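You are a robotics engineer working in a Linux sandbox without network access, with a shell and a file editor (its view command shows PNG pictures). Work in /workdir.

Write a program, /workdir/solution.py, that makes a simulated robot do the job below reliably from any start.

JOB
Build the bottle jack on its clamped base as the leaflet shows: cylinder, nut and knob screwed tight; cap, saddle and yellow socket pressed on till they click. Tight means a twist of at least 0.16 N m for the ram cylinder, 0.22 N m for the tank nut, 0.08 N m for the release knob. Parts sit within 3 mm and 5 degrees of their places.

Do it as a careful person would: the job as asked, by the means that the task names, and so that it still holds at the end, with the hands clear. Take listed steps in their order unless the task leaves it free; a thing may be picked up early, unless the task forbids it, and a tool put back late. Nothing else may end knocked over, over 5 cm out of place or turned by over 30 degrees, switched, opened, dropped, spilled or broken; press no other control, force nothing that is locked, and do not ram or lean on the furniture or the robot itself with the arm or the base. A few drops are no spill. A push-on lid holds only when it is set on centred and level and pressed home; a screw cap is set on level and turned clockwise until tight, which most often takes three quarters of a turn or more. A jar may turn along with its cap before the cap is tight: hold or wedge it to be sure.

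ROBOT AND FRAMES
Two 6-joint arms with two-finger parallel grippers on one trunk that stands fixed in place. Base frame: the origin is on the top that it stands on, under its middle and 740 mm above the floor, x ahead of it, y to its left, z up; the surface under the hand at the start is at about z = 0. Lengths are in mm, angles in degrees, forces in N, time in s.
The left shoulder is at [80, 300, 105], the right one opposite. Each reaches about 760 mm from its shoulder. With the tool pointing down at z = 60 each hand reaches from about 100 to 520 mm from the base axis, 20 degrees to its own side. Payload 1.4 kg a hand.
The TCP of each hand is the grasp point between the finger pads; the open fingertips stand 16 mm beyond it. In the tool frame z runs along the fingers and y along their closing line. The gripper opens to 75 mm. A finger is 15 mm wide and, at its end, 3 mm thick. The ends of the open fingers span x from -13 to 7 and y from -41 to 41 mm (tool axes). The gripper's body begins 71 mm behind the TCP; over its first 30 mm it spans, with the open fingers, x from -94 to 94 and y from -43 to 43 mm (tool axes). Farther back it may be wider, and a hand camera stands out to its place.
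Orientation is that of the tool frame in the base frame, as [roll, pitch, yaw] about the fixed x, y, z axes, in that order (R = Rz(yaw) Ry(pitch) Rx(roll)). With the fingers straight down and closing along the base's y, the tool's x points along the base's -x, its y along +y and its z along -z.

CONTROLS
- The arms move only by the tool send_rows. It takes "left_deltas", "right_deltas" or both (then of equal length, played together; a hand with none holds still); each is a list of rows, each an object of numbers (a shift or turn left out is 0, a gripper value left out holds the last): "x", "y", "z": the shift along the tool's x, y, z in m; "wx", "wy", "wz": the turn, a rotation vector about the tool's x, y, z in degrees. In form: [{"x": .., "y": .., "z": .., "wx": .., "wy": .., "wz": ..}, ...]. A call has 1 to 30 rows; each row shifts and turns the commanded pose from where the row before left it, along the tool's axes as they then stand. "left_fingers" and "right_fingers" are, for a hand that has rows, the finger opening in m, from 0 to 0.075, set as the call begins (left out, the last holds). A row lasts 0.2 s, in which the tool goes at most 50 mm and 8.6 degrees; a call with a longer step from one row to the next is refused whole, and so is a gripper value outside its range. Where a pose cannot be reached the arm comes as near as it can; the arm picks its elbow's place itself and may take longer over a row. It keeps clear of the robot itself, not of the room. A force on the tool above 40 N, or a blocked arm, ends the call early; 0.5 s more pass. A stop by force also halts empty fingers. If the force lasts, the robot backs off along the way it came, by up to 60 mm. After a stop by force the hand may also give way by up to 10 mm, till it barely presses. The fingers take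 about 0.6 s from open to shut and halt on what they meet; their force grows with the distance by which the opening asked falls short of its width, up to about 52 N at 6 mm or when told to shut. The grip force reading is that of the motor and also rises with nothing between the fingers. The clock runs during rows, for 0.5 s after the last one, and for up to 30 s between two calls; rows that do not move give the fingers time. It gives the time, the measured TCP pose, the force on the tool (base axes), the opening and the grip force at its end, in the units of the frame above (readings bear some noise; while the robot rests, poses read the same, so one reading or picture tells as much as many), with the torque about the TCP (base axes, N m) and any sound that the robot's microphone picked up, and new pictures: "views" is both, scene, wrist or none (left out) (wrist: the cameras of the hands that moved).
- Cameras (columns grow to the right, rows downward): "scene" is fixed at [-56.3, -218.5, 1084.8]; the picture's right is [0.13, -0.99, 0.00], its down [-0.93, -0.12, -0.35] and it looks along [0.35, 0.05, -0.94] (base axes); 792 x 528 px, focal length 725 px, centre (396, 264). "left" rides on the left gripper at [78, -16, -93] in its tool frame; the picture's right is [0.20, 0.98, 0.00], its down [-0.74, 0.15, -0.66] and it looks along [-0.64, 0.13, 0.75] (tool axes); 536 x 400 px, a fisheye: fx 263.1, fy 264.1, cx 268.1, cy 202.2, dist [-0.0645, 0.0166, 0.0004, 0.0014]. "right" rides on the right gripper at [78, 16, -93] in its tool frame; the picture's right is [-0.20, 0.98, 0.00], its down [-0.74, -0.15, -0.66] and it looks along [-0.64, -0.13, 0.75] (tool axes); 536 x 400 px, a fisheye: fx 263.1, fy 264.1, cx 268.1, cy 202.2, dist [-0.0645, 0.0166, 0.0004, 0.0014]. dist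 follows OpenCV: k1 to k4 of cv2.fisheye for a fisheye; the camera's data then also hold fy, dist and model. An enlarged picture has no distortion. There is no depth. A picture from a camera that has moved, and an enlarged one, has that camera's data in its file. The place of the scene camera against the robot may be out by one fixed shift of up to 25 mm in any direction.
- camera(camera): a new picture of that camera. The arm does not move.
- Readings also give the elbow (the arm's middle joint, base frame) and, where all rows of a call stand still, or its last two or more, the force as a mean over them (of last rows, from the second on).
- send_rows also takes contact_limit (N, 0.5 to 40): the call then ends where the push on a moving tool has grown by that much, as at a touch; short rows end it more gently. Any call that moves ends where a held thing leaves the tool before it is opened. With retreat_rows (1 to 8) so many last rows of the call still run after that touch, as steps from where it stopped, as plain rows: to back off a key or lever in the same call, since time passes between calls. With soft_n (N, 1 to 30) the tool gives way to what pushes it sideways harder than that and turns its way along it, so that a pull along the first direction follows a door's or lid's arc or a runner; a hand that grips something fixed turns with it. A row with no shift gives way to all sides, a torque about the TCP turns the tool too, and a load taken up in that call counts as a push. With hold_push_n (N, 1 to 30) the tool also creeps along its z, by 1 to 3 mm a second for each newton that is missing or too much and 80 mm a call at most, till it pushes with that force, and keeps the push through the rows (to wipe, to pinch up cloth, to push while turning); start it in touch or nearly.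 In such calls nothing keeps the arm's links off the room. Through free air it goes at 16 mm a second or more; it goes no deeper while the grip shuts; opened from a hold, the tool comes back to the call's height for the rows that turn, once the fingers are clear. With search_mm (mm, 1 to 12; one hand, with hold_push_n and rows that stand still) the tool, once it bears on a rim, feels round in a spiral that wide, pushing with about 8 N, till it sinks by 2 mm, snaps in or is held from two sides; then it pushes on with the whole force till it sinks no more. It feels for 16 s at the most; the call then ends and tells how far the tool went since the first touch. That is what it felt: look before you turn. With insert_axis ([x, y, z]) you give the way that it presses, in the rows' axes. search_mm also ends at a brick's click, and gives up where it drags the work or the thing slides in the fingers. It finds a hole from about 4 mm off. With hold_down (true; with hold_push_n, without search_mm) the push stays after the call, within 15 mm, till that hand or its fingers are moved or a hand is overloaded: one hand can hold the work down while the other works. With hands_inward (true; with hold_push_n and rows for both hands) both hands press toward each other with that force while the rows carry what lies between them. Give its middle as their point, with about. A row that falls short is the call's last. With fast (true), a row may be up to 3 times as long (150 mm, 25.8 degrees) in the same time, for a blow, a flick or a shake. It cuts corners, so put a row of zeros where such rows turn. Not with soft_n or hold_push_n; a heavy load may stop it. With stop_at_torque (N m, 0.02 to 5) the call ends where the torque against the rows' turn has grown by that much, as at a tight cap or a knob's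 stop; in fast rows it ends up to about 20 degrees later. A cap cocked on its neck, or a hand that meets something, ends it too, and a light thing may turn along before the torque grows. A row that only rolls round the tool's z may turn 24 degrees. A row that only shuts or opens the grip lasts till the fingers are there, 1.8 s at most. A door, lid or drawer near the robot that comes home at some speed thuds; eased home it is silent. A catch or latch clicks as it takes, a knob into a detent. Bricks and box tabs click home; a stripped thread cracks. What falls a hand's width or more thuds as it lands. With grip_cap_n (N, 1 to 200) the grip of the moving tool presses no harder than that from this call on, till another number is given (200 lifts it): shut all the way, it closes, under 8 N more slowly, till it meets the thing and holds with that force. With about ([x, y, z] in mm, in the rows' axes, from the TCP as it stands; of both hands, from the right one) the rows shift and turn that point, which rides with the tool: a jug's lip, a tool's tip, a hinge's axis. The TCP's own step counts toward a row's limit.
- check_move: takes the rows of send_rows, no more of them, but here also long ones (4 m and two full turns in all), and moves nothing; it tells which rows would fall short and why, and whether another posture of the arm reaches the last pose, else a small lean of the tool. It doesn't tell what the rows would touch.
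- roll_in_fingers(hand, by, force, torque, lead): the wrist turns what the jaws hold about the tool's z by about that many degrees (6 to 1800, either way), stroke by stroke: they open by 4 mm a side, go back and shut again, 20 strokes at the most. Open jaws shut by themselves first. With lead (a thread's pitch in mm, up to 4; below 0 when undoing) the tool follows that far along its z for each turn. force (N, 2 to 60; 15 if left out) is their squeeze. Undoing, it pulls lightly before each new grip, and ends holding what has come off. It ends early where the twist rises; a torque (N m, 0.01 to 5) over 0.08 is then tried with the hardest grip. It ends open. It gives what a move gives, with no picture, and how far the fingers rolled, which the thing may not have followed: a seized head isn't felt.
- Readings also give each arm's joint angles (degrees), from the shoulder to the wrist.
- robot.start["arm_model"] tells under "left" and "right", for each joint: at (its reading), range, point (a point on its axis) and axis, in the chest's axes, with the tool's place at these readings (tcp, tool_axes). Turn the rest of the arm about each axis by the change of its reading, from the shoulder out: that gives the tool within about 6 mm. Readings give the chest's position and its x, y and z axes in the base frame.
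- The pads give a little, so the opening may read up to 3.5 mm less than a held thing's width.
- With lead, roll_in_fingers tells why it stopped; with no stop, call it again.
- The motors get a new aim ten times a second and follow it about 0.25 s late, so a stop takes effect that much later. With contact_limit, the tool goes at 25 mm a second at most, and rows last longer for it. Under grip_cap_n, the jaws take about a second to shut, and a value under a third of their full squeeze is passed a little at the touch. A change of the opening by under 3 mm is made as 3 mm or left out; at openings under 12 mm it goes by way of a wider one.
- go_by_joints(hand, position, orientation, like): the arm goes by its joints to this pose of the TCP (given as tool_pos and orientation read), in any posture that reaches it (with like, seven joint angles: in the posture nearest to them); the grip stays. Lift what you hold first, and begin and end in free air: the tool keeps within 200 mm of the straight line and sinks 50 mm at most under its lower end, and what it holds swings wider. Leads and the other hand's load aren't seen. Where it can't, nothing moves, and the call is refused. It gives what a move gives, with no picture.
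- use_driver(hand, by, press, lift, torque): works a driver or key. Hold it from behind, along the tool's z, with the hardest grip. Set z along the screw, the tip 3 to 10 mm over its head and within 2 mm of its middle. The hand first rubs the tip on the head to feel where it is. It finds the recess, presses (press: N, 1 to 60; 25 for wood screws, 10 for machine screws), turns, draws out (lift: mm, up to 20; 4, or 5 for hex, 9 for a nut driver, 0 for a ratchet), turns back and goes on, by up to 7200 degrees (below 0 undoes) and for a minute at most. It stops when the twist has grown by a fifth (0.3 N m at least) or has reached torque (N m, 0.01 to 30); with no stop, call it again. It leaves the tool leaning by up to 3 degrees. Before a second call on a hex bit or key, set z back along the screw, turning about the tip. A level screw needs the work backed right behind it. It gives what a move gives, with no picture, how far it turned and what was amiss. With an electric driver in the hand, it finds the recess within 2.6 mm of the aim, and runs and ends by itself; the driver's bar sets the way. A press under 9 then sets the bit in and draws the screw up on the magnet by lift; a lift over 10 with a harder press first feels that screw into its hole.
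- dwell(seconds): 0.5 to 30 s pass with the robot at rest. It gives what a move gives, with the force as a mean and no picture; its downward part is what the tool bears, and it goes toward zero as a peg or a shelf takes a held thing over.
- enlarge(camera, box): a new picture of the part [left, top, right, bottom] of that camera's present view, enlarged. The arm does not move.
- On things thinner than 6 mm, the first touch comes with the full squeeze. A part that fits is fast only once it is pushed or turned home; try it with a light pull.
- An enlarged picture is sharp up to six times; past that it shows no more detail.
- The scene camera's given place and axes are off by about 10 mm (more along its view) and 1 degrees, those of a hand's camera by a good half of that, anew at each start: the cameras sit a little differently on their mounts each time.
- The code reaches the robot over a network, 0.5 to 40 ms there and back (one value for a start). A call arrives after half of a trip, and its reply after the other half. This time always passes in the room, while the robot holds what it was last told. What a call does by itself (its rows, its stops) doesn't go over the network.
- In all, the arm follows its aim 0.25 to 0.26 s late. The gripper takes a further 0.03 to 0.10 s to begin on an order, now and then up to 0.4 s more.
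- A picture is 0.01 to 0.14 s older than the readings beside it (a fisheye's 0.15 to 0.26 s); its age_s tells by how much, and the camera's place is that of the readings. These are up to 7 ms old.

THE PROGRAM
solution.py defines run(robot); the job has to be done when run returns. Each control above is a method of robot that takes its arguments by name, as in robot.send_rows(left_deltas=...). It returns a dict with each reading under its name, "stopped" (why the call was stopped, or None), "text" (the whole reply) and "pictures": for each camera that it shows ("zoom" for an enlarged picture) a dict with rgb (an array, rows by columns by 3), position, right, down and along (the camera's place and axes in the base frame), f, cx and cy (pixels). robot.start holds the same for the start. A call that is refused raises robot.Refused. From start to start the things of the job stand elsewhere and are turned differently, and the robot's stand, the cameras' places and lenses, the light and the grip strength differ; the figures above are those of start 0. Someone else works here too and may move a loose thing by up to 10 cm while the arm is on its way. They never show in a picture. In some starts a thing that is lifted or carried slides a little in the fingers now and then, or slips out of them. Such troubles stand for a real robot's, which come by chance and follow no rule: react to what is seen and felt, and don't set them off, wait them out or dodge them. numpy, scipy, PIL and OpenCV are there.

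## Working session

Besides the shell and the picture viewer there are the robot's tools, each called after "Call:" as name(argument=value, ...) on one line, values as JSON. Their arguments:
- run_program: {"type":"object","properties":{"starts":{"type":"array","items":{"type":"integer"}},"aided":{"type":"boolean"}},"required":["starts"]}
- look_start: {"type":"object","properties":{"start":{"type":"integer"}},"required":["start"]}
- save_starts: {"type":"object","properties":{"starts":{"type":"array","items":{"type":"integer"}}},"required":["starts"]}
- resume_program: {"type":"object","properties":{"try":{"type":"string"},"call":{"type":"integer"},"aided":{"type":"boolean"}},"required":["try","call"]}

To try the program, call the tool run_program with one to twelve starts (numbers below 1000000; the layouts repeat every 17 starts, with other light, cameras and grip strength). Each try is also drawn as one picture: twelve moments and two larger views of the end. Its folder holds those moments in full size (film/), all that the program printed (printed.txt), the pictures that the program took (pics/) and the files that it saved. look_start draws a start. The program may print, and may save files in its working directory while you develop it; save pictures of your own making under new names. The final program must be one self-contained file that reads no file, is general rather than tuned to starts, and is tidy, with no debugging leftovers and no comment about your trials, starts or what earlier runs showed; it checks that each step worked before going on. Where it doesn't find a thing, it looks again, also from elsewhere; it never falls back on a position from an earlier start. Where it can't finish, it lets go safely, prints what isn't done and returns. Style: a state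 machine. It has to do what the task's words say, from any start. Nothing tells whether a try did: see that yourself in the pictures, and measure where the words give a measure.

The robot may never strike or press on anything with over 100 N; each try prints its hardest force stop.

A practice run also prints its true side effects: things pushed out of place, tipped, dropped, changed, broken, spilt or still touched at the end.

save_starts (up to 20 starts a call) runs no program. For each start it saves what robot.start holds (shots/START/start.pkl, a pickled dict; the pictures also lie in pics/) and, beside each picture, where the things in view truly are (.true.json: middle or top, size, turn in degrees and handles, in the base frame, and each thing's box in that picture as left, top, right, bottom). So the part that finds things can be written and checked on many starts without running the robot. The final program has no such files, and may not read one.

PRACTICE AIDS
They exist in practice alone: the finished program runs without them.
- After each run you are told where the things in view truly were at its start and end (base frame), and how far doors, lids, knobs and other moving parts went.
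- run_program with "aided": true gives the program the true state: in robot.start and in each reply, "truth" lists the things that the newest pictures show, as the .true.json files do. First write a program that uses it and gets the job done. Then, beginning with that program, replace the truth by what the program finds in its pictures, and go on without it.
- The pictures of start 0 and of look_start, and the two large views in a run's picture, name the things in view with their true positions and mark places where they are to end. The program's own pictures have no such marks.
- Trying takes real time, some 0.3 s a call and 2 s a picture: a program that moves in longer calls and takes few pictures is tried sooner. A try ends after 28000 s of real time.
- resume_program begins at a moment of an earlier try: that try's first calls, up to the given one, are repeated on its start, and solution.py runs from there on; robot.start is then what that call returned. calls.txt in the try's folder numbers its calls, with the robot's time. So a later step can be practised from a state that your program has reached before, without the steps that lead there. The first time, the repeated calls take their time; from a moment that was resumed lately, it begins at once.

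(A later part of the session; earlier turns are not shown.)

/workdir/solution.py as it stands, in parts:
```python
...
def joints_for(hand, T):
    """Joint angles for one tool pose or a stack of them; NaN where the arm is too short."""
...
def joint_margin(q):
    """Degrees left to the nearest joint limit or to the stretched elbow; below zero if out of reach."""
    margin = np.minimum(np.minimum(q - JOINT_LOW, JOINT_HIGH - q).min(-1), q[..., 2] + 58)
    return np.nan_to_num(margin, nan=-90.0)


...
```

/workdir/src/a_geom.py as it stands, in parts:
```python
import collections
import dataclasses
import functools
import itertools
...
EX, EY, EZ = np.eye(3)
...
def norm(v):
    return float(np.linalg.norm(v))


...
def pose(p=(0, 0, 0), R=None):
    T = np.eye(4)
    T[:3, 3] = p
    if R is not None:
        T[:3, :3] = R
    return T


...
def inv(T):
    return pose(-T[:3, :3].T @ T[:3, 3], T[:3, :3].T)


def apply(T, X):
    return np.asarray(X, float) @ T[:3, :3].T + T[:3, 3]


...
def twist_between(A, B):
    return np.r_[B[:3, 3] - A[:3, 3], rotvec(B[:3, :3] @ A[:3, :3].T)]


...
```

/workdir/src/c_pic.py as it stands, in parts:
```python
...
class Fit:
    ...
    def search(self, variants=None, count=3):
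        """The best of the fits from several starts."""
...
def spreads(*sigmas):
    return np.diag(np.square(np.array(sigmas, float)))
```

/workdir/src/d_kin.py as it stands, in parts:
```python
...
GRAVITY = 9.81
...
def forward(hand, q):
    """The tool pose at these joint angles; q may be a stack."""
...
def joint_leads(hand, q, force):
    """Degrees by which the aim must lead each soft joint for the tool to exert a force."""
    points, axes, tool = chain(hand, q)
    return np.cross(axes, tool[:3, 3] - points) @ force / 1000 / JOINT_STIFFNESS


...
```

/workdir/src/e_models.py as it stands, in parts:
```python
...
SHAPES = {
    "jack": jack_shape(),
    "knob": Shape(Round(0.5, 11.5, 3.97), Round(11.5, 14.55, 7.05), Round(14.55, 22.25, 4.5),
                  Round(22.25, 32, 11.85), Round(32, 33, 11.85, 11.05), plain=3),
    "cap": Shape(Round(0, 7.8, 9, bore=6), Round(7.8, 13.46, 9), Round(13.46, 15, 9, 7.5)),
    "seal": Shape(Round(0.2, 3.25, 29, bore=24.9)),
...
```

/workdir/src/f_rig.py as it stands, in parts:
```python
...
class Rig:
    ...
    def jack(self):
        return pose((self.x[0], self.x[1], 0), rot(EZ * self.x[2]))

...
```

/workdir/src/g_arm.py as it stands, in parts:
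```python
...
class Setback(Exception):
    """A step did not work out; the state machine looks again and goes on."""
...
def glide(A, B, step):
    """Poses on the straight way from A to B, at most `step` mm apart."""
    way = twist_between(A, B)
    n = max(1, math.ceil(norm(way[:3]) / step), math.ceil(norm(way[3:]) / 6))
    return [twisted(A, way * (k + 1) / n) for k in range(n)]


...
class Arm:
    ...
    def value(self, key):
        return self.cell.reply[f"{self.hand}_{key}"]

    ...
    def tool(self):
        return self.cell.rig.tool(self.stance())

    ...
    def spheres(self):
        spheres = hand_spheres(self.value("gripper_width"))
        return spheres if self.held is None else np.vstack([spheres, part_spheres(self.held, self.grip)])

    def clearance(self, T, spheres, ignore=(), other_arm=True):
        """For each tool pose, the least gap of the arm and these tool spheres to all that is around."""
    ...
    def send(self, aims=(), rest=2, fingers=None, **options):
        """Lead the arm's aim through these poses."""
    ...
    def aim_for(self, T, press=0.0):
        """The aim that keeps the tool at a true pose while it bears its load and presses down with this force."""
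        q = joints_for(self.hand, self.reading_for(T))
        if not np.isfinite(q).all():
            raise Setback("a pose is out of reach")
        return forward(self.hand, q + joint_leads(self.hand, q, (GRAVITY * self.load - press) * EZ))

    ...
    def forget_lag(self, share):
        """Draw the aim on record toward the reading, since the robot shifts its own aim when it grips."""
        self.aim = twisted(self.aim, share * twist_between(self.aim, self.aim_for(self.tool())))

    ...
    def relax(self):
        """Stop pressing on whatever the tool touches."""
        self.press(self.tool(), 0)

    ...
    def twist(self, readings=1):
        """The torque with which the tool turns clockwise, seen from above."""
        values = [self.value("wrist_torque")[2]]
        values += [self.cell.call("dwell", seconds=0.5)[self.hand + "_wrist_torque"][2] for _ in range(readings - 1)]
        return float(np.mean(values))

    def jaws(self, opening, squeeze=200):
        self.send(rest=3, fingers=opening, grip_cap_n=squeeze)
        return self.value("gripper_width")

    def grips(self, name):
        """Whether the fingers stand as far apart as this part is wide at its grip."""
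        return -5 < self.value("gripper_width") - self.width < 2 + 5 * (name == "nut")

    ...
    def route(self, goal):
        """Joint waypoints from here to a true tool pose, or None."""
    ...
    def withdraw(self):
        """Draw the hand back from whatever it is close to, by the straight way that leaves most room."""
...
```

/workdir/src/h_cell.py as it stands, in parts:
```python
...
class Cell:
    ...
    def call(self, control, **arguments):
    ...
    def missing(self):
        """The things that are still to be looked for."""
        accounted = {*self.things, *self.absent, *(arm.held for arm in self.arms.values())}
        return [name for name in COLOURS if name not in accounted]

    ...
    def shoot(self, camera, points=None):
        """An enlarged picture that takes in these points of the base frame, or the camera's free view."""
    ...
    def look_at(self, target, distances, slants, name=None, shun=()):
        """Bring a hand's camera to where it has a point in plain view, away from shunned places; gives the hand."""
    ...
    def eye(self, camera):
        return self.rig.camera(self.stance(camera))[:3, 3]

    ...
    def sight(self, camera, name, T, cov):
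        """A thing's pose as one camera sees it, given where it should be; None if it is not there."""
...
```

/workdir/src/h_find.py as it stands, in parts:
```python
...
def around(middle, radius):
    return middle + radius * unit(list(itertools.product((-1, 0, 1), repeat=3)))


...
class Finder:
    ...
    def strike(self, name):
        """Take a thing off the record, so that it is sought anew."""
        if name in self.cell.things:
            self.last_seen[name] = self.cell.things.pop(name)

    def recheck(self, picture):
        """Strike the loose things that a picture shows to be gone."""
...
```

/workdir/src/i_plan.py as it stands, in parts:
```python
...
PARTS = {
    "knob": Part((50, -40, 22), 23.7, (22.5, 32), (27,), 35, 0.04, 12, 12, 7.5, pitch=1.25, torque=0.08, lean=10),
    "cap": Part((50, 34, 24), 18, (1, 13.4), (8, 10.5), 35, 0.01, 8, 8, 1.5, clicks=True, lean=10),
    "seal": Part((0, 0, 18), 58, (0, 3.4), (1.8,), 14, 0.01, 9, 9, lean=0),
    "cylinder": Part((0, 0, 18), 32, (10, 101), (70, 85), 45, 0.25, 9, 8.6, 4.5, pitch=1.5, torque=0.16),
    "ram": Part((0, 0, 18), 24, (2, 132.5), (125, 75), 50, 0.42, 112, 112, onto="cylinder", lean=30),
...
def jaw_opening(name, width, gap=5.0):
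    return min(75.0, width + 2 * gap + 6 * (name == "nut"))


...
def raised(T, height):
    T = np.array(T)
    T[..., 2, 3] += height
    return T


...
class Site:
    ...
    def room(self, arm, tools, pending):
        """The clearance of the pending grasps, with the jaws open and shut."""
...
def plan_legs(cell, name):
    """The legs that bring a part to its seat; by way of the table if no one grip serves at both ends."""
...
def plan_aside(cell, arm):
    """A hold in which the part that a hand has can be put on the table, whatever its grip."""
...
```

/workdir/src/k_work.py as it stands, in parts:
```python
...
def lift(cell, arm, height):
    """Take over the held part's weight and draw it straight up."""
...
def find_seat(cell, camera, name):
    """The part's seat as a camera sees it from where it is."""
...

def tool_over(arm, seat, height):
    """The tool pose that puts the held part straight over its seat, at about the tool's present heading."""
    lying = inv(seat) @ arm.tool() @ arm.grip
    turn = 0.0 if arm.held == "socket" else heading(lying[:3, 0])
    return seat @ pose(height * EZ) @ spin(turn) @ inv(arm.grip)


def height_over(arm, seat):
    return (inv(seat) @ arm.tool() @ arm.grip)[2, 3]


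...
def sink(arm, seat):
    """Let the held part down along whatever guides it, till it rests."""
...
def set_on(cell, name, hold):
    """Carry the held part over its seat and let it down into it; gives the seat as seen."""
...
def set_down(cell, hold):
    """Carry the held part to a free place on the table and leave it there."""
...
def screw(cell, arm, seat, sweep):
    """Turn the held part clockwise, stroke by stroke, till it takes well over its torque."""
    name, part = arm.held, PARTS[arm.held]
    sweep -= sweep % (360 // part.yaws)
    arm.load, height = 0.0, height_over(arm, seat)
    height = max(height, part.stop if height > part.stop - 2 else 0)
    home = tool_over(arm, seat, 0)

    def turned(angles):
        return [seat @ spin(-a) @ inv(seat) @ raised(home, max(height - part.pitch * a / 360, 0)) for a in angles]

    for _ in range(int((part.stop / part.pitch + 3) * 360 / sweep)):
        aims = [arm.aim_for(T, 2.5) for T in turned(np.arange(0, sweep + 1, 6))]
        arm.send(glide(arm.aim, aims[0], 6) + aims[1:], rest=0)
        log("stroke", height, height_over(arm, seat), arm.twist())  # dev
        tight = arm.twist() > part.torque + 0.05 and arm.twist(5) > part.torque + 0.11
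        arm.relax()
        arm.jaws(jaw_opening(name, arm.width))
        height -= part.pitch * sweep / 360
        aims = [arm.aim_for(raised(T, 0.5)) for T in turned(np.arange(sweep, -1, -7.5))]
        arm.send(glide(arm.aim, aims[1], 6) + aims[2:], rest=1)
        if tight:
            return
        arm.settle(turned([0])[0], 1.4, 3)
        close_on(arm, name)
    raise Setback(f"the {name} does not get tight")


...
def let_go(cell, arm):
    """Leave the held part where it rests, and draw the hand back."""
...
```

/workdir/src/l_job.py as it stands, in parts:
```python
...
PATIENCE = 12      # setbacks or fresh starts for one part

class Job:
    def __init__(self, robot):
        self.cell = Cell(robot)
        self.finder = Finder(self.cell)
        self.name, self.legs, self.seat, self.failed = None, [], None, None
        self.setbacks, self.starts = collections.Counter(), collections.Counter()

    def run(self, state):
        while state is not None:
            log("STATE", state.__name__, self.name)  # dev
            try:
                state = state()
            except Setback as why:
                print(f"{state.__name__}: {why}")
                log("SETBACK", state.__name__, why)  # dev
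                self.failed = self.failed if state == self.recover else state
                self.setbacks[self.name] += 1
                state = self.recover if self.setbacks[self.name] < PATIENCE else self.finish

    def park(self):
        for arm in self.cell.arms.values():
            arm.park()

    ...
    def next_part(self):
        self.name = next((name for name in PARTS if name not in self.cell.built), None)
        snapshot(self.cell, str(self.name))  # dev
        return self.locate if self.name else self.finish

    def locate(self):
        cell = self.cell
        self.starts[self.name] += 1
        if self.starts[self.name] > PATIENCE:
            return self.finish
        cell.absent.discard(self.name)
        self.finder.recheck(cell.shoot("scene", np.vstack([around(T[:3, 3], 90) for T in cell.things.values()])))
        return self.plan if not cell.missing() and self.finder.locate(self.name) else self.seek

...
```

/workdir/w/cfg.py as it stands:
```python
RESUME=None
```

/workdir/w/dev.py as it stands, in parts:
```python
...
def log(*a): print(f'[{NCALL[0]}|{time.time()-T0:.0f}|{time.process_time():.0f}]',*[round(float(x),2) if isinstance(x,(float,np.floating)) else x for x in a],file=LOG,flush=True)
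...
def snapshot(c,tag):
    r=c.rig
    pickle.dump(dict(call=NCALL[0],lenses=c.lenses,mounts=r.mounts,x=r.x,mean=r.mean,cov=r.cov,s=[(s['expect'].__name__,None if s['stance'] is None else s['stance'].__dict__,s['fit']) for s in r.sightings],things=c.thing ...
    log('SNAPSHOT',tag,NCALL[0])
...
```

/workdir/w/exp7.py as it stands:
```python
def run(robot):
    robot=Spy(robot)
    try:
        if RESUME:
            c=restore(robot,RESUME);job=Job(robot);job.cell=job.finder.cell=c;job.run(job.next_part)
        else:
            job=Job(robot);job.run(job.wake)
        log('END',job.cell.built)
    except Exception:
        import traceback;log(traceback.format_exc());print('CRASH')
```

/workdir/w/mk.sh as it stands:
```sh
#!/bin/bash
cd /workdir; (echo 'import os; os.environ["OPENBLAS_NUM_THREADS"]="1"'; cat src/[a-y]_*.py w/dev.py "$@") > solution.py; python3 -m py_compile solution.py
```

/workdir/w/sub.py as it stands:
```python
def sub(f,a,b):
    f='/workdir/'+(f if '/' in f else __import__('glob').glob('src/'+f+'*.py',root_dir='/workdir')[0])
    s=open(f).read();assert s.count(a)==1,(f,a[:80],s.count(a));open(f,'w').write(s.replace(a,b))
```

```bash
cd /workdir/w; python3 - <<'E'
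from sub import sub
sub('g_a','gap - 1.5 + 0.12 * np.linalg.norm','gap - 1.5 + wanted / 230 * np.linalg.norm')
sub('g_a','''        path = self.route(goal)
        if path is None:
            raise Setback("no clear way for the arm")
        self.follow(path)

    def follow(self, path):
        fine = np.vstack([np.linspace(a, b, int(np.abs(b - a).max() * 3) + 2) for a, b in zip(path, path[1:])])
        poses = forward(self.hand, fine)
        shifts = np.linalg.norm(np.diff(poses[:, :3, 3], axis=0), axis=1)
        turns = np.degrees(np.linalg.norm(np.diff(poses[:, :3, :3], axis=0), axis=(1, 2)) / math.sqrt(2))
        effort = np.r_[0, np.cumsum(np.maximum(shifts / 40, turns / 7.4))]
        marks = np.linspace(0.4, effort[-1] - 0.3, math.ceil(effort[-1]) + 1) if effort[-1] > 1 else []
        picks = np.r_[0, np.searchsorted(effort, marks), len(poses) - 1].astype(int)
        weight = GRAVITY * self.load * EZ
        self.send([forward(self.hand, q + joint_leads(self.hand, q, weight)) for q in fine[picks[1:]]])
        self.forget_lag(0.3)
''','''        if self.room() < 0:
            self.withdraw()
        path = self.route(goal)
        if path is None:
            raise Setback("no clear way for the arm")
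        self.follow(path)

    def follow(self, path):
        """Move through joint waypoints, easing off at each."""
        stops, weight = [], GRAVITY * self.load * EZ
        for a, b in zip(path, path[1:]):
            fine = np.linspace(a, b, int(np.abs(b - a).max() * 3) + 2)
            poses = forward(self.hand, fine)
            shifts = np.linalg.norm(np.diff(poses[:, :3, 3], axis=0), axis=1)
            turns = np.degrees(np.linalg.norm(np.diff(poses[:, :3, :3], axis=0), axis=(1, 2)) / math.sqrt(2))
            effort = np.r_[0, np.cumsum(np.maximum(shifts / 40, turns / 7.4))]
            marks = np.linspace(0.4, effort[-1] - 0.3, math.ceil(effort[-1]) + 1) if effort[-1] > 1 else [effort[-1] / 2]
            stops += [*fine[np.searchsorted(effort, marks)], b]
        self.send([forward(self.hand, q + joint_leads(self.hand, q, weight)) for q in stops])
        self.forget_lag(0.3)
''')
sub('g_a','''    def body(self):
''','''    def room(self):
        return self.clearance(self.tool()[None], self.spheres())[0]

    def body(self):
''')
# work
sub('k_w','''    angles = np.linspace(0, 4 * math.pi, 25)
    radii = radius * np.sin(angles / 4)
''','''    angles = np.linspace(0, 4 * math.pi, 25)
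    radii = radius * np.minimum(1.4 * np.sin(angles / 4), 1)
''')
sub('k_w','for radius in (2.0, 3.0, 4.0, 3.0, None):','for radius in (2, 3, 4, 5.5, 7, 4, None) if name == "ram" else (2, 3, 4, 3, None):')
sub('k_w','< max(part.stop, tips) + 2:','< max(part.stop, tips) + max(2, part.fine / 12):')
sub('k_w','''def screw(cell, arm, seat, sweep):
    """Turn the held part clockwise, stroke by stroke, till it takes well over its torque."""''','''def screw(arm, seat, sweep, free):
    """Turn the held part clockwise, stroke by stroke, till it takes well over its torque.

    After the first `free` degrees it goes in short steps, and the torque is read after each.
    """''')
sub('k_w','''        aims = [arm.aim_for(T, 2.5) for T in turned(np.arange(0, sweep + 1, 6))]
        arm.send(glide(arm.aim, aims[0], 6) + aims[1:], rest=0)
        log("stroke", height, height_over(arm, seat), arm.twist())  # dev
        tight = arm.twist() > part.torque + 0.05 and arm.twist(5) > part.torque + 0.11
        arm.relax()
        arm.jaws(jaw_opening(name, arm.width))
        height -= part.pitch * sweep / 360
        aims = [arm.aim_for(raised(T, 0.5)) for T in turned(np.arange(sweep, -1, -7.5))]
''','''        angle, tight = 0, False
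        while angle < sweep and not tight:
            angles = steps(angle, min(max(free, angle + 15), sweep), 6)
            aims = [arm.aim_for(T, 2.5) for T in turned(angles)]
            arm.send(glide(arm.aim, aims[0], 6) * (angle == 0) + aims[1:], rest=0)
            angle, tight = angles[-1], arm.twist() > part.torque + 0.07 and arm.twist(5) > part.torque + 0.13
        log("stroke", height, height_over(arm, seat), arm.twist(), angle, free)  # dev
        arm.relax()
        arm.jaws(jaw_opening(name, arm.width))
        height, free = height - part.pitch * angle / 360, free - angle
        aims = [arm.aim_for(raised(T, 0.5)) for T in turned(steps(angle, 0, 7.5))]
''')
sub('k_w','''def click(cell, arm, seat):''','''def steps(start, end, step):
    return np.linspace(start, end, math.ceil(abs(end - start) / step) + 1)


def click(cell, arm, seat):''')
sub('i_p','(17.5, 19), 35, 0.15','(17.5, 19), 45, 0.15')
E
grep -n "tilt_of" -A2 ../src/a_geom.py; for r in 024_start101 025_start102 025_start104 025_start105; do ./lg $r | grep stroke | awk '$5>0.12' | tr '\n' ';'; echo; done; tail -12 ../runs/025_start105/printed.txt
```

```text
76:def tilt_of(T):
77-    return angle_between(T[:3, 2], EZ)
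78-
267 stroke 1.7 1.2 0.23;277 stroke 1.28 -0.04 0.34;464 stroke 1.28 0.08 0.29;474 stroke 0.78 0.19 0.31;716 stroke 1.16 0.25 0.13;721 stroke 0.66 0.75 0.51;
201 stroke 0.42 -1.08 0.15;211 stroke -0.0 0.23 0.29;396 stroke 0.5 -0.81 0.29;405 stroke 0.0 -0.81 0.43;622 stroke 0.5 -0.43 0.14;
208 stroke -0.0 0.19 0.46;410 stroke 0.75 -0.06 0.35;
194 stroke 0.42 0.07 0.16;204 stroke -0.0 0.03 0.33;395 stroke 0.54 1.01 0.49;733 stroke 0.0 -0.19 0.78;
carry: no clear way for the arm
carry: no clear way for the arm
put_aside: no clear way for the arm
take: the nut is not where it was
fasten: stopped in row 3 (left hand): the held thing left the tool; the commanded pose is now the measured one
The jack is built.
```

```bash
cd /workdir/w; python3 - <<'E'
from sub import sub
sub('k_w','''        angle, tight = 0, False
        while angle < sweep and not tight:
            angles = steps(angle, min(max(free, angle + 15), sweep), 6)
            aims = [arm.aim_for(T, 2.5) for T in turned(angles)]
            arm.send(glide(arm.aim, aims[0], 6) * (angle == 0) + aims[1:], rest=0)
            angle, tight = angles[-1], arm.twist() > part.torque + 0.07 and arm.twist(5) > part.torque + 0.13
''','''        angle = 0
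        while angle < sweep and tight < 2:
            angles = steps(angle, min(max(free, angle + (7.5 if tight else 15)), sweep), 6)
            aims = [arm.aim_for(T, 2.5) for T in turned(angles)]
            arm.send(glide(arm.aim, aims[0], 6) * int(angle == 0) + aims[1:], rest=0)
            angle = angles[-1]
            tight += arm.twist() > part.torque + 0.05 and arm.twist(5) > part.torque + 0.11
''')
sub('k_w','''        if tight:
''','''        if tight == 2:
''')
sub('k_w','home = tool_over(arm, seat, 0)\n','home, tight = tool_over(arm, seat, 0), 0\n')
sub('k_w','till it takes well over its torque.','till it has twice taken well over its torque.')
sub('i_p','(70, 85), 45, 0.25','(70, 85), 55, 0.25')
sub('k_w','''def tool_over(arm, seat, height):''','''def find_on_seat(cell, name, camera=None):
    """Look for a part at its seat, from one side after another; gives how far it is off at each sighting."""
    part, eyes = PARTS[name], []
    cell.things.setdefault(name, cell.rig.jack() @ pose(part.seat))
    for _ in range(3):
        if eyes or camera is None:
            camera = cell.look_at(apply(cell.things[name], SHAPES[name].middle), (220, 280, 350), (45, 57, 68), name, eyes)
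        eyes.append(cell.eye(camera))
        seat = find_seat(cell, camera, name)
        seen = cell.sight(camera, name, raised(seat, part.stop / 2), spreads(0.7, 0.7, 4, 2, 2, 12))
        if seen is not None:
            cell.things[name] = cell.rig.jack() @ pose(part.seat) @ inv(seat) @ seen
            log("CHECK", name, twist_between(seat, seen))  # dev
            yield twist_between(seat, seen)


def tool_over(arm, seat, height):''')
s=open('../src/l_job.py').read()
a=s.index('    def locate(self):')
s=s[:a]+'''    def from_seat(self, T):
        """How far a pose lies beside and above the seat of the part in hand."""
        x, y, z = apply(inv(self.cell.rig.jack()), T[:3, 3]) - PARTS[self.name].seat
        return math.hypot(x, y), z

    def locate(self):
        cell, name = self.cell, self.name
        self.starts[name] += 1
        if self.starts[name] > PATIENCE:
            return self.finish
        cell.absent.discard(name)
        self.finder.recheck(cell.shoot("scene", np.vstack([around(T[:3, 3], 90) for T in cell.things.values()])))
        return self.plan if not cell.missing() and self.finder.locate(name) else self.seek

    def seek(self):
        """Look for what has been moved or dropped: first near its last place, then all over."""
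        cell, finder = self.cell, self.finder
        for name in cell.missing():
            if name in cell.missing() and name in finder.last_seen:
                finder.search(finder.last_seen[name][:3, 3] * (1, 1, 0), 140, 5)
        if self.name in cell.missing():
            finder.search(cell.rig.jack()[:3, 3], 420, 10)
        for name in set(cell.missing()) - {self.name}:
            cell.things[name] = finder.last_seen[name]
        if self.name in cell.missing():
            self.setbacks[self.name] += 3
            raise Setback(f"the {self.name} is not to be seen")
        return self.locate

    def plan(self):
        self.legs = plan_legs(self.cell, self.name)
        if not self.legs:
            raise Setback(f"no hand can get at the {self.name}")
        return self.take

    def take(self):
        cell, hold = self.cell, self.legs[0][0]
        take(cell, self.name, hold)
        self.fastened = False
        if hold.sweep:
            self.seat = find_seat(cell, hold.arm.hand, self.name)
            return self.fasten
        lift(cell, hold.arm, hold.lift)
        return self.carry

    def carry(self):
        hold = self.legs[0][1]
        if self.legs[1:]:
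            set_down(self.cell, hold)
            return self.locate
        self.cell.heard.clear()
        self.seat = set_on(self.cell, self.name, hold)
        return self.fasten

    def fasten(self):
        part, (taken, hold) = PARTS[self.name], self.legs[0]
        if part.pitch:
            screw(hold.arm, self.seat, hold.sweep, 0 if taken.sweep else 360 * part.stop / part.pitch - 180)
        elif part.clicks:
            click(self.cell, hold.arm, self.seat)
        self.fastened = True
        let_go(self.cell, hold.arm)
        return self.check

    def check(self):
        """See that the part sits right. If it does not, or is not fastened yet, it is taken again."""
        cell, name, seen = self.cell, self.name, False
        for off in find_on_seat(cell, name, self.legs[0][1].arm.hand if self.legs else None):
            seen = True
            if not self.fastened:
                break
            if norm(off[:3]) < 2.3 and norm(off[3:6 if name == "socket" else 5]) < 4:
                cell.built.append(name)
                return self.next_part
        if seen:
            return self.plan
        self.finder.strike(name)
        return self.locate

    def recover(self):
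        """Free the hands, whatever has happened, and take the step up again."""
        cell, name = self.cell, self.name
        cell.call("dwell", seconds=1)
        if name is None:
            return self.failed
        for arm in cell.arms.values():
            if arm.held and not arm.grips(name):
                self.finder.last_seen[name], self.finder.empty_holders[name] = arm.tool() @ arm.grip, 2
                arm.held, arm.load = None, 0.0
            elif arm.held and self.failed == self.fasten and PARTS[name].pitch:
                let_go(cell, arm)
            elif arm.held:
                beside, above = self.from_seat(arm.tool() @ arm.grip)
                if beside < 20 and above < PARTS[name].clear + 6:
                    lift(cell, arm, PARTS[name].clear + 6 - above)
                return self.carry if self.setbacks[name] % 2 else self.put_aside
            if arm.room() < 12:
                arm.jaws(max(arm.value("gripper_width"), jaw_opening(name, arm.width)))
                arm.withdraw()
        last = cell.things.get(name, self.finder.last_seen.get(name))
        if last is not None and self.from_seat(last)[0] < 40:
            return self.check
        if self.failed == self.take and self.setbacks[name] % 2 == 0:
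            self.finder.strike(name)
        return self.locate

    def put_aside(self):
        set_down(self.cell, plan_aside(self.cell, self.legs[0][1].arm))
        return self.locate

    def finish(self):
        """Leave nothing in the hands, get them clear, and say what is left to do."""
        cell = self.cell
        for arm in cell.arms.values():
            with excused():
                if arm.held and self.from_seat(arm.tool() @ arm.grip)[0] > 20:
                    self.put_aside()
            with excused():
                if arm.held:
                    sink(arm, np.eye(4))
            with excused():
                if arm.held:
                    let_go(cell, arm)
            with excused():
                arm.park()
        left = [name for name in PARTS if name not in cell.built]
        print("Not done: " + ", ".join(left) if left else "The jack is built.")


'''
s=s.replace('''class Job:''','''@contextlib.contextmanager
def excused():
    """Report a setback and go on."""
    try:
        yield
    except Setback as why:
        print(why)


class Job:''').replace('self.name, self.legs, self.seat, self.failed = None, [], None, None','self.name, self.legs, self.seat, self.fastened, self.failed = None, [], None, False, None')
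s=s.replace('''        snapshot(self.cell, str(self.name))  # dev
''','''        self.legs, self.fastened = [], False
        snapshot(self.cell, str(self.name))  # dev
''')
s=s.replace('''            except Setback as why:
                print(f"{state.__name__}: {why}")
''','''            except (Setback, np.linalg.LinAlgError) as why:
                print(f"{state.__name__}: {why}")
''')
open('../src/l_job.py','w').write(s)
sub('a_g','import collections\n','import collections\nimport contextlib\n')
sub('l_j','''        if seen:
            return self.plan
''','''        self.starts[name] += 1
        if seen:
            return self.plan if self.starts[name] <= PATIENCE else self.finish
''')
E
head -22 ../src/a_geom.py
```

```text
import collections
import contextlib
import dataclasses
import functools
import itertools
import math
import re

import cv2
import numpy as np
from scipy.spatial import ConvexHull
from scipy.spatial.distance import cdist
from scipy.spatial.transform import Rotation

EX, EY, EZ = np.eye(3)
HANDS = ("left", "right")


# ---------------------------------------------------------------------------
# Poses (4 x 4 matrices, mm) and twists (shift in mm, then turn in degrees)
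# ---------------------------------------------------------------------------
```

```bash
cd /workdir/w; python3 - <<'E'
from sub import sub
sub('h_c','self.things, self.built, self.heard = {}, [], []','self.things, self.built, self.clicked = {}, [], False')
sub('h_c','''        self.heard += re.findall(r"snap|click|pop|crack|thud", " ".join(re.findall(r"heard:.*", self.reply["text"])))
''','''        for sound in re.findall(r"snap|click|pop", " ".join(re.findall(r"heard:.*", self.reply["text"]))):
            self.clicked = sound != "pop"
''')
sub('k_w','if cell.heard[-1:] in (["snap"], ["click"]):','if cell.clicked:')
sub('l_j','self.cell.heard.clear()','self.cell.clicked = False')
sub('l_j','self.name, self.legs, self.seat, self.fastened, self.failed','self.name, self.legs, self.seat, self.tight, self.failed')
sub('l_j','self.legs, self.fastened = [], False','self.legs, self.tight, self.cell.clicked = [], False, False')
sub('l_j','''        self.fastened = False
''','''        self.tight = False
''')
sub('l_j','''part.pitch - 180)
''','''part.pitch - 180)
            self.tight = True
''')
sub('l_j','''        self.fastened = True
''','')
sub('l_j','''        cell, name, seen = self.cell, self.name, False
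''','''        cell, name, seen = self.cell, self.name, False
        fastened = self.tight if PARTS[name].pitch else cell.clicked or not PARTS[name].clicks
''')
sub('l_j','if not self.fastened:','if not fastened:')
sub('g_a','''def glide(A, B, step):
    """Poses on the straight way from A to B, at most `step` mm apart."""''','''def glide(A, B, step, turn=6.0):
    """Poses on the straight way from A to B, at most `step` mm and `turn` degrees apart."""''')
sub('g_a','math.ceil(norm(way[3:]) / 6))','math.ceil(norm(way[3:]) / turn))')
sub('g_a','''        aims = [self.aim, *aims]
        margins = joint_margin(joints_for(self.hand, np.array(aims)))
        if margins.min() < min(-2, margins[0] - 0.5):
            raise Setback("a pose is out of reach")
''','''        aims = [self.aim, *aims]
        margins = joint_margin(joints_for(self.hand, np.array(aims)))
        if margins.min() < min(-2, margins[0] - 0.5):
            raise Setback("a pose is out of reach")
        aims[1:] = [T for A, B in zip(aims, aims[1:]) for T in glide(A, B, 48, 8.4)]
''')
E
cat > ../src/z_run.py <<'E'
def run(robot):
    job = Job(robot)
    job.run(job.wake)
E
cat > ../src/0_doc.py <<'E'
"""Builds the bottle jack on its clamped base, in the leaflet's order.

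The robot finds the base, calibrates its arms and cameras against it, and finds
the parts by fitting their shapes to enlarged pictures. Each part is then taken,
carried to its seat, screwed tight or pressed till it clicks, and checked by eye.
`Job`, at the end of this file, is the state machine that leads through the steps.
"""
E
cat > final.sh <<'E'
#!/bin/bash
cd /workdir; cat src/0_doc.py src/[a-z]_*.py | grep -v '# dev$' > solution.py; python3 -m py_compile solution.py; python3 -m pyflakes solution.py 2>/dev/null; wc -l solution.py
E
chmod +x final.sh; cd ..; w/mk.sh w/cfg.py w/exp7.py
```

```text
(no output)
```

Call:
run_program(starts=[108,109,110,111,112,113,114,115,116,120])

```text
start 108: the program ran to its end; ended at 1650 s after 962 calls; force stops 0; side effects: none; picture: runs/026_start108/film.png
truly, at the start (base frame, mm): tank seal middle [278.0, -222.0, 14.0], turned -68.0 degrees; jack ram middle [283.0, 209.0, 77.0], turned -90.0 degrees; oil tank middle [481.0, 207.0, 50.0], turned 62.0 degrees; pump plunger middle [225.0, 209.0, 36.0], turned -90.0 degrees; overload valve cap middle [326.0, -237.0, 11.0], turned 71.0 degrees; release knob middle [272.0, -57.0, 17.0], turned 75.0 degrees; ram cylinder middle [310.0, 372.0, 56.0], turned 106.0 degrees; tank nut middle [535.0, 337.0, 12.0], turned 135.0 degrees; jack saddle middle [512.0, 99.0, 8.0], turned 45.0 degrees; handle socket middle [174.0, 4.0, 16.0], turned -172.0 degrees; tube rack middle [290.0, 209.0, 13.0], turned -90.0 degrees; seal rest middle [278.0, -222.0, 6.0], turned -68.0 degrees; valve stand middle [430.0, -150.0, 11.0], turned -90.0 degrees; leaflet middle [599.0, -186.0, 133.0], turned -95.0 degrees
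truly, at the end (base frame, mm): jack ram middle [374.0, 86.0, 89.0], turned -101.0 degrees; oil tank middle [375.0, 86.0, 72.0], turned 45.0 degrees; pump plunger middle [225.0, 209.0, 36.0], turned -90.0 degrees; ram cylinder middle [374.0, 86.0, 74.0], turned 76.0 degrees; tank nut middle [374.0, 86.0, 133.0], turned 130.0 degrees; jack saddle middle [512.0, 99.0, 8.0], turned 45.0 degrees; seal rest middle [277.0, -222.0, 6.0], turned -68.0 degrees; tube rack middle [290.0, 209.0, 13.0], turned -90.0 degrees
take: the cap is not where it was
take: the cap is not where it was
plan: no hand can get at the cap
take: stopped in row 4 (left hand): the held thing left the tool; the commanded pose is now the measured one
take: no clear way for the arm
take: no clear way for the arm
take: no clear way for the arm
take: no clear way for the arm
take: no clear way for the arm
take: no clear way for the arm
take: no clear way for the arm
take: no clear way for the arm
Not done: saddle, plunger, socket

start 109: the program ran to its end; ended at 1466 s after 911 calls; force stops 0; side effects: none; picture: runs/026_start109/film.png
truly, at the start (base frame, mm): tank seal middle [248.0, -266.0, 14.0], turned -71.0 degrees; jack ram middle [398.0, 215.0, 77.0], turned -106.0 degrees; oil tank middle [264.0, 346.0, 50.0], turned -97.0 degrees; pump plunger middle [342.0, 231.0, 36.0], turned -106.0 degrees; overload valve cap middle [138.0, -107.0, 8.0], turned 178.0 degrees; release knob middle [140.0, -55.0, 17.0], turned 75.0 degrees; ram cylinder middle [445.0, 31.0, 56.0], turned -154.0 degrees; tank nut middle [210.0, 183.0, 12.0], turned -89.0 degrees; jack saddle middle [305.0, -145.0, 8.0], turned -178.0 degrees; handle socket middle [20.0, -138.0, 16.0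], turned -17.0 degrees; tube rack middle [405.0, 213.0, 13.0], turned -106.0 degrees; leaflet middle [534.0, -219.0, 133.0], turned -91.0 degrees; valve stand middle [380.0, -150.0, 11.0], turned -90.0 degrees; seal rest middle [248.0, -266.0, 6.0], turned -71.0 degrees
truly, at the end (base frame, mm): tank seal middle [324.0, 87.0, 20.0], turned -30.0 degrees; jack ram middle [324.0, 86.0, 89.0], turned -135.0 degrees; oil tank middle [324.0, 86.0, 72.0], turned -115.0 degrees; pump plunger middle [322.0, -6.0, 54.0], turned -135.0 degrees; overload valve cap middle [358.0, 36.0, 32.0], turned 178.0 degrees; release knob middle [284.0, 36.0, 39.0], turned 104.0 degrees; ram cylinder middle [324.0, 86.0, 74.0], turned -138.0 degrees; tank nut middle [324.0, 86.0, 133.0], turned -111.0 degrees; jack saddle middle [324.0, 86.0, 160.0], turned -163.0 degrees; handle socket middle [328.0, -6.0, 90.0], turned -90.0 degrees
The jack is built.

start 110: the program ran to its end; ended at 1445 s after 904 calls; force stops 0; side effects: none; picture: runs/026_start110/film.png
truly, at the start (base frame, mm): tank seal middle [243.0, -230.0, 14.0], turned -126.0 degrees; jack ram middle [406.0, 132.0, 77.0], turned -94.0 degrees; oil tank middle [333.0, 353.0, 50.0], turned -5.0 degrees; pump plunger middle [348.0, 135.0, 36.0], turned -94.0 degrees; overload valve cap middle [421.0, -114.0, 8.0], turned -178.0 degrees; release knob middle [245.0, 41.0, 9.0], turned -109.0 degrees; ram cylinder middle [440.0, 304.0, 56.0], turned 49.0 degrees; tank nut middle [153.0, 125.0, 12.0], turned 98.0 degrees; jack saddle middle [166.0, -38.0, 8.0], turned -58.0 degrees; handle socket middle [145.0, -100.0, 16.0], turned 67.0 degrees; valve stand middle [380.0, -200.0,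 11.0], turned -90.0 degrees; leaflet middle [575.0, -297.0, 133.0], turned -94.0 degrees; tube rack middle [413.0, 131.0, 13.0], turned -94.0 degrees; seal rest middle [243.0, -230.0, 6.0], turned -126.0 degrees
truly, at the end (base frame, mm): tank seal middle [325.0, 36.0, 20.0], turned -135.0 degrees; jack ram middle [324.0, 36.0, 89.0], turned -105.0 degrees; oil tank middle [325.0, 36.0, 72.0], turned -65.0 degrees; pump plunger middle [322.0, -56.0, 54.0], turned -105.0 degrees; overload valve cap middle [358.0, -14.0, 32.0], turned -163.0 degrees; release knob middle [284.0, -14.0, 39.0], turned 119.0 degrees; ram cylinder middle [324.0, 36.0, 74.0], turned 19.0 degrees; tank nut middle [324.0, 36.0, 133.0], turned -171.0 degrees; jack saddle middle [324.0, 36.0, 160.0], turned -28.0 degrees; handle socket middle [329.0, -56.0, 90.0], turned -90.0 degrees
The jack is built.

start 111: the program ran to its end; ended at 1453 s after 905 calls; force stops 0; side effects: none; picture: runs/026_start111/film.png
truly, at the start (base frame, mm): tank seal middle [161.0, -93.0, 14.0], turned -105.0 degrees; jack ram middle [372.0, 432.0, 77.0], turned -105.0 degrees; oil tank middle [368.0, 593.0, 50.0], turned 179.0 degrees; pump plunger middle [316.0, 447.0, 36.0], turned -105.0 degrees; overload valve cap middle [324.0, -54.0, 8.0], turned 33.0 degrees; release knob middle [164.0, 88.0, 17.0], turned 28.0 degrees; ram cylinder middle [535.0, 213.0, 56.0], turned -154.0 degrees; tank nut middle [526.0, 304.0, 12.0], turned 122.0 degrees; jack saddle middle [337.0, 44.0, 8.0], turned 3.0 degrees; handle socket middle [325.0, -228.0, 16.0], turned -116.0 degrees; leaflet middle [592.0, -185.0, 133.0], turned -94.0 degrees; tube rack middle [379.0, 430.0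, 13.0], turned -105.0 degrees; valve stand middle [430.0, 0.0, 11.0], turned -90.0 degrees; seal rest middle [161.0, -93.0, 6.0], turned -105.0 degrees
truly, at the end (base frame, mm): jack ram middle [374.0, 236.0, 89.0], turned -135.0 degrees; oil tank middle [375.0, 236.0, 72.0], turned 119.0 degrees; pump plunger middle [372.0, 144.0, 54.0], turned -165.0 degrees; overload valve cap middle [408.0, 186.0, 32.0], turned 168.0 degrees; release knob middle [334.0, 186.0, 39.0], turned 73.0 degrees; ram cylinder middle [374.0, 236.0, 74.0], turned -124.0 degrees; tank nut middle [374.0, 236.0, 133.0], turned 146.0 degrees; jack saddle middle [374.0, 236.0, 160.0], turned 52.0 degrees; handle socket middle [380.0, 144.0, 90.0], turned -90.0 degrees; tube rack middle [379.0, 430.0, 13.0], turned -105.0 degrees
take: the saddle is not where it was
The jack is built.

start 112: the program ran to its end; ended at 771 s after 357 calls; force stops 0; side effects: none; picture: runs/026_start112/film.png
truly, at the start (base frame, mm): tank seal middle [238.0, -100.0, 14.0], turned -102.0 degrees; jack ram middle [359.0, 374.0, 77.0], turned -79.0 degrees; oil tank middle [508.0, 558.0, 50.0], turned -13.0 degrees; pump plunger middle [302.0, 363.0, 36.0], turned -79.0 degrees; overload valve cap middle [495.0, -42.0, 8.0], turned -68.0 degrees; release knob middle [271.0, 171.0, 17.0], turned -144.0 degrees; ram cylinder middle [207.0, 524.0, 56.0], turned 140.0 degrees; tank nut middle [173.0, 301.0, 12.0], turned -80.0 degrees; jack saddle middle [150.0, -11.0, 8.0], turned -149.0 degrees; handle socket middle [90.0, 128.0, 16.0], turned 96.0 degrees; tube rack middle [366.0, 375.0, 13.0], turned -79.0 degrees; seal rest middle [238.0, -100.0, 6.0], turned -102.0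 degrees; valve stand middle [430.0, 0.0, 11.0], turned -90.0 degrees; leaflet middle [640.0, -80.0, 133.0], turned -85.0 degrees
truly, at the end (base frame, mm): jack ram middle [359.0, 374.0, 77.0], turned -79.0 degrees; oil tank middle [508.0, 558.0, 50.0], turned -13.0 degrees; pump plunger middle [302.0, 363.0, 36.0], turned -79.0 degrees; overload valve cap middle [495.0, -42.0, 8.0], turned -68.0 degrees; release knob middle [334.0, 186.0, 39.0], turned -127.0 degrees; ram cylinder middle [207.0, 524.0, 56.0], turned 140.0 degrees; tank nut middle [173.0, 301.0, 12.0], turned -80.0 degrees; handle socket middle [90.0, 128.0, 16.0], turned 96.0 degrees; tube rack middle [366.0, 375.0, 13.0], turned -79.0 degrees
plan: no hand can get at the cap
plan: no hand can get at the cap
plan: no hand can get at the cap
plan: no hand can get at the cap
plan: no hand can get at the cap
plan: no hand can get at the cap
plan: no hand can get at the cap
plan: no hand can get at the cap
plan: no hand can get at the cap
plan: no hand can get at the cap
plan: no hand can get at the cap
Not done: cap, seal, cylinder, ram, tank, nut, saddle, plunger, socket

start 113: the program ran to its end; ended at 2552 s after 1639 calls; force stops 0; side effects: none; picture: runs/026_start113/film.png
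truly, at the start (base frame, mm): tank seal middle [305.0, -400.0, 14.0], turned -97.0 degrees; jack ram middle [397.0, 150.0, 77.0], turned -96.0 degrees; oil tank middle [164.0, 151.0, 50.0], turned -14.0 degrees; pump plunger middle [339.0, 156.0, 36.0], turned -96.0 degrees; overload valve cap middle [272.0, -52.0, 8.0], turned 97.0 degrees; release knob middle [338.0, -286.0, 17.0], turned 34.0 degrees; ram cylinder middle [210.0, -63.0, 56.0], turned -19.0 degrees; tank nut middle [212.0, 64.0, 12.0], turned -157.0 degrees; jack saddle middle [331.0, -218.0, 8.0], turned 114.0 degrees; handle socket middle [485.0, 13.0, 16.0], turned -52.0 degrees; valve stand middle [430.0, -250.0, 11.0], turned -90.0 degrees; tube rack middle [404.0, 149.0, 13.0], turned -96.0 degrees; seal rest middle [305.0, -400.0, 6.0], turned -97.0 degrees; leaflet middle [608.0, -281.0, 133.0], turned -97.0 degrees
truly, at the end (base frame, mm): tank seal middle [382.0, -18.0, 29.0], turned 59.0 degrees; jack ram middle [374.0, -14.0, 89.0], turned -116.0 degrees; oil tank middle [380.0, -20.0, 81.0], turned -105.0 degrees; pump plunger middle [339.0, 156.0, 36.0], turned -96.0 degrees; overload valve cap middle [408.0, -64.0, 32.0], turned 159.0 degrees; release knob middle [334.0, -64.0, 39.0], turned 80.0 degrees; ram cylinder middle [374.0, -14.0, 74.0], turned -3.0 degrees; tank nut middle [212.0, 64.0, 12.0], turned -157.0 degrees; jack saddle middle [331.0, -218.0, 8.0], turned 114.0 degrees; handle socket middle [485.0, 13.0, 16.0], turned -52.0 degrees; seal rest middle [338.0, -363.0, 6.0], turned -83.0 degrees
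carry: the seal does not go onto its seat
carry: the tank does not go onto its seat
carry: the tank does not go onto its seat
carry: the tank does not go onto its seat
carry: the tank does not go onto its seat
carry: the tank does not go onto its seat
carry: the tank does not go onto its seat
carry: the tank does not go onto its seat
carry: the tank does not go onto its seat
carry: the tank does not go onto its seat
carry: the tank does not go onto its seat
carry: the tank does not go onto its seat
carry: the tank does not go onto its seat
Not done: tank, nut, saddle, plunger, socket

start 114: the program ran to its end; ended at 1597 s after 998 calls; force stops 0; side effects: none; picture: runs/026_start114/film.png
truly, at the start (base frame, mm): tank seal middle [277.0, -324.0, 14.0], turned -86.0 degrees; jack ram middle [282.0, 139.0, 77.0], turned -73.0 degrees; oil tank middle [184.0, -58.0, 50.0], turned -169.0 degrees; pump plunger middle [226.0, 122.0, 36.0], turned -73.0 degrees; overload valve cap middle [440.0, -374.0, 8.0], turned 158.0 degrees; release knob middle [406.0, -420.0, 17.0], turned -67.0 degrees; ram cylinder middle [403.0, 20.0, 56.0], turned -36.0 degrees; tank nut middle [509.0, 217.0, 12.0], turned 94.0 degrees; jack saddle middle [247.0, -237.0, 8.0], turned -118.0 degrees; handle socket middle [477.0, -69.0, 16.0], turned -112.0 degrees; valve stand middle [380.0, -300.0, 11.0], turned -90.0 degrees; seal rest middle [277.0, -324.0, 6.0], turned -86.0 degrees; tube rack middle [288.0, 142.0, 13.0], turned -73.0 degrees; leaflet middle [593.0, -401.0, 133.0], turned -86.0 degrees
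truly, at the end (base frame, mm): tank seal middle [325.0, -63.0, 20.0], turned -15.0 degrees; jack ram middle [324.0, -64.0, 89.0], turned -91.0 degrees; oil tank middle [324.0, -65.0, 72.0], turned -152.0 degrees; pump plunger middle [322.0, -156.0, 54.0], turned -105.0 degrees; release knob middle [284.0, -114.0, 39.0], turned -6.0 degrees; ram cylinder middle [324.0, -64.0, 74.0], turned -5.0 degrees; tank nut middle [324.0, -64.0, 133.0], turned 43.0 degrees; jack saddle middle [324.0, -64.0, 160.0], turned -86.0 degrees; handle socket middle [329.0, -156.0, 90.0], turned -90.0 degrees; seal rest middle [277.0, -324.0, 6.0], turned -86.0 degrees; valve stand middle [380.0, -300.0, 11.0], turned -90.0 degrees; tube rack middle [288.0, 142.0, 13.0], turned -73.0 degrees
fasten: stopped in row 2 (left hand): the held thing left the tool; the commanded pose is now the measured one
take: stopped in row 4 (right hand): the held thing left the tool; the commanded pose is now the measured one
take: stopped in row 4 (right hand): the held thing left the tool; the commanded pose is now the measured one
The jack is built.

start 115: the program ran to its end; ended at 1464 s after 932 calls; force stops 0; side effects: none; picture: runs/026_start115/film.png
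truly, at the start (base frame, mm): tank seal middle [227.0, -352.0, 14.0], turned -60.0 degrees; jack ram middle [304.0, 145.0, 77.0], turned -85.0 degrees; oil tank middle [91.0, 55.0, 50.0], turned 160.0 degrees; pump plunger middle [246.0, 140.0, 36.0], turned -85.0 degrees; overload valve cap middle [213.0, 1.0, 8.0], turned 83.0 degrees; release knob middle [234.0, -215.0, 17.0], turned 53.0 degrees; ram cylinder middle [294.0, 333.0, 56.0], turned 96.0 degrees; tank nut middle [565.0, 202.0, 12.0], turned -168.0 degrees; jack saddle middle [428.0, 16.0, 8.0], turned 66.0 degrees; handle socket middle [248.0, -470.0, 16.0], turned 71.0 degrees; valve stand middle [380.0, -250.0, 11.0], turned -90.0 degrees; leaflet middle [592.0, -312.0, 133.0], turned -94.0 degrees; tube rack middle [311.0, 146.0, 13.0], turned -85.0 degrees; seal rest middle [227.0, -352.0, 6.0], turned -60.0 degrees
truly, at the end (base frame, mm): tank seal middle [324.0, -14.0, 20.0], turned 45.0 degrees; jack ram middle [324.0, -14.0, 89.0], turned -106.0 degrees; oil tank middle [325.0, -14.0, 72.0], turned -169.0 degrees; pump plunger middle [322.0, -106.0, 54.0], turned -120.0 degrees; overload valve cap middle [358.0, -64.0, 32.0], turned 70.0 degrees; release knob middle [284.0, -64.0, 39.0], turned 84.0 degrees; ram cylinder middle [324.0, -14.0, 74.0], turned 67.0 degrees; tank nut middle [324.0, -14.0, 133.0], turned 176.0 degrees; jack saddle middle [324.0, -14.0, 160.0], turned 67.0 degrees; handle socket middle [330.0, -106.0, 90.0], turned -90.0 degrees; seal rest middle [227.0, -352.0, 6.0], turned -60.0 degrees
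The jack is built.

start 116: the program ran to its end; ended at 721 s after 425 calls; force stops 0; side effects: none; picture: runs/026_start116/film.png
truly, at the start (base frame, mm): tank seal middle [325.0, -295.0, 14.0], turned -103.0 degrees; jack ram middle [350.0, 281.0, 77.0], turned -111.0 degrees; oil tank middle [378.0, 454.0, 50.0], turned -98.0 degrees; pump plunger middle [296.0, 302.0, 36.0], turned -111.0 degrees; overload valve cap middle [130.0, -206.0, 8.0], turned 63.0 degrees; release knob middle [228.0, -187.0, 17.0], turned 80.0 degrees; ram cylinder middle [430.0, 51.0, 56.0], turned 111.0 degrees; tank nut middle [194.0, 117.0, 12.0], turned 155.0 degrees; jack saddle middle [401.0, -239.0, 8.0], turned 0.0 degrees; handle socket middle [433.0, -39.0, 16.0], turned 176.0 degrees; tube rack middle [357.0, 278.0, 13.0], turned -111.0 degrees; seal rest middle [325.0, -295.0, 6.0], turned -103.0 degrees; valve stand middle [380.0, -150.0, 11.0], turned -90.0 degrees; leaflet middle [614.0, -211.0, 133.0], turned -89.0 degrees
truly, at the end (base frame, mm): tank seal middle [325.0, -295.0, 14.0], turned -103.0 degrees; jack ram middle [350.0, 281.0, 77.0], turned -111.0 degrees; oil tank middle [378.0, 454.0, 50.0], turned -98.0 degrees; pump plunger middle [296.0, 302.0, 36.0], turned -111.0 degrees; overload valve cap middle [130.0, -206.0, 8.0], turned 63.0 degrees; release knob middle [284.0, 36.0, 39.0], turned 77.0 degrees; ram cylinder middle [430.0, 51.0, 56.0], turned 111.0 degrees; tank nut middle [194.0, 117.0, 12.0], turned 155.0 degrees; jack saddle middle [401.0, -239.0, 8.0], turned 0.0 degrees; handle socket middle [433.0, -39.0, 16.0], turned 176.0 degrees; seal rest middle [325.0, -295.0, 6.0], turned -103.0 degrees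; tube rack middle [357.0, 278.0, 13.0], turned -111.0 degrees
take: the fingers did not close on the cap
take: the fingers did not close on the cap
take: the fingers did not close on the cap
take: the fingers did not close on the cap
take: the fingers did not close on the cap
take: the fingers did not close on the cap
take: the fingers did not close on the cap
take: the fingers did not close on the cap
Not done: cap, seal, cylinder, ram, tank, nut, saddle, plunger, socket

start 120: the program ran to its end; ended at 1104 s after 645 calls; force stops 0; side effects: none; picture: runs/026_start120/film.png
truly, at the start (base frame, mm): tank seal middle [230.0, 37.0, 14.0], turned -122.0 degrees; jack ram middle [705.0, 211.0, 77.0], turned -139.0 degrees; oil tank middle [490.0, 21.0, 50.0], turned 25.0 degrees; pump plunger middle [667.0, 255.0, 36.0], turned -139.0 degrees; overload valve cap middle [220.0, -17.0, 8.0], turned -124.0 degrees; release knob middle [342.0, 276.0, 17.0], turned -96.0 degrees; ram cylinder middle [477.0, 397.0, 56.0], turned 12.0 degrees; tank nut middle [456.0, 270.0, 12.0], turned -17.0 degrees; jack saddle middle [129.0, 61.0, 8.0], turned -152.0 degrees; handle socket middle [370.0, 372.0, 16.0], turned -13.0 degrees; leaflet middle [457.0, -236.0, 133.0], turned -136.0 degrees; valve stand middle [375.0, -21.0, 11.0], turned -135.0 degrees; seal rest middle [230.0, 37.0, 6.0], turned -122.0 degrees; tube rack middle [709.0, 206.0, 13.0], turned -139.0 degrees
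truly, at the end (base frame, mm): tank seal middle [501.0, 185.0, 20.0], turned 45.0 degrees; jack ram middle [502.0, 185.0, 89.0], turned -128.0 degrees; oil tank middle [503.0, 185.0, 72.0], turned 42.0 degrees; pump plunger middle [666.0, 255.0, 36.0], turned -140.0 degrees; overload valve cap middle [491.0, 126.0, 32.0], turned 89.0 degrees; release knob middle [438.0, 178.0, 39.0], turned -109.0 degrees; ram cylinder middle [502.0, 185.0, 74.0], turned 29.0 degrees; tank nut middle [453.0, 269.0, 12.0], turned -17.0 degrees; jack saddle middle [129.0, 61.0, 8.0], turned -152.0 degrees; handle socket middle [370.0, 372.0, 16.0], turned -13.0 degrees
carry: no clear way for the arm
carry: no clear way for the arm
put_aside: no clear way for the arm
carry: no clear way for the arm
put_aside: no clear way for the arm
carry: no clear way for the arm
put_aside: no clear way for the arm
carry: no clear way for the arm
put_aside: no clear way for the arm
carry: no clear way for the arm
put_aside: no clear way for the arm
carry: no clear way for the arm
no clear way for the arm
Not done: nut, saddle, plunger, socket
```

```bash
cd /workdir; w/sum 026 'SETBACK|gone|Error' 100 | uniq -f1 | head -70
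```

```text
== 026_start108 [962|1636|198] END ['kno
284 SETBACK take the cap is not where it was
316 SETBACK plan no hand can get at the cap
570 SETBACK take stopped in row 4 (left hand): the held thing left the tool; the commanded pose is n
891 SETBACK take no clear way for the arm
== 026_start109 [911|1424|103] END ['kno
== 026_start110 [904|1482|89] END ['knob
== 026_start111 [905|1506|92] END ['knob
729 SETBACK take the saddle is not where it was
== 026_start112 [357|744|96] END ['knob'
280 SETBACK plan no hand can get at the cap
== 026_start113 [1639|2771|104] END ['kn
360 SETBACK carry the seal does not go onto its seat
659 SETBACK carry the tank does not go onto its seat
== 026_start114 [998|1638|104] END ['kno
728 SETBACK fasten stopped in row 2 (left hand): the held thing left the tool; the commanded pose is
853 SETBACK take stopped in row 4 (right hand): the held thing left the tool; the commanded pose is 
== 026_start115 [932|1518|89] END ['knob
== 026_start116 [425|683|67] END ['knob'
255 SETBACK take the fingers did not close on the cap
== 026_start120 [645|1122|134] END ['kno
620 SETBACK carry no clear way for the arm
622 SETBACK put_aside no clear way for the arm
623 SETBACK carry no clear way for the arm
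624 SETBACK put_aside no clear way for the arm
625 SETBACK carry no clear way for the arm
626 SETBACK put_aside no clear way for the arm
627 SETBACK carry no clear way for the arm
628 SETBACK put_aside no clear way for the arm
629 SETBACK carry no clear way for the arm
630 SETBACK put_aside no clear way for the arm
631 SETBACK carry no clear way for the arm
```

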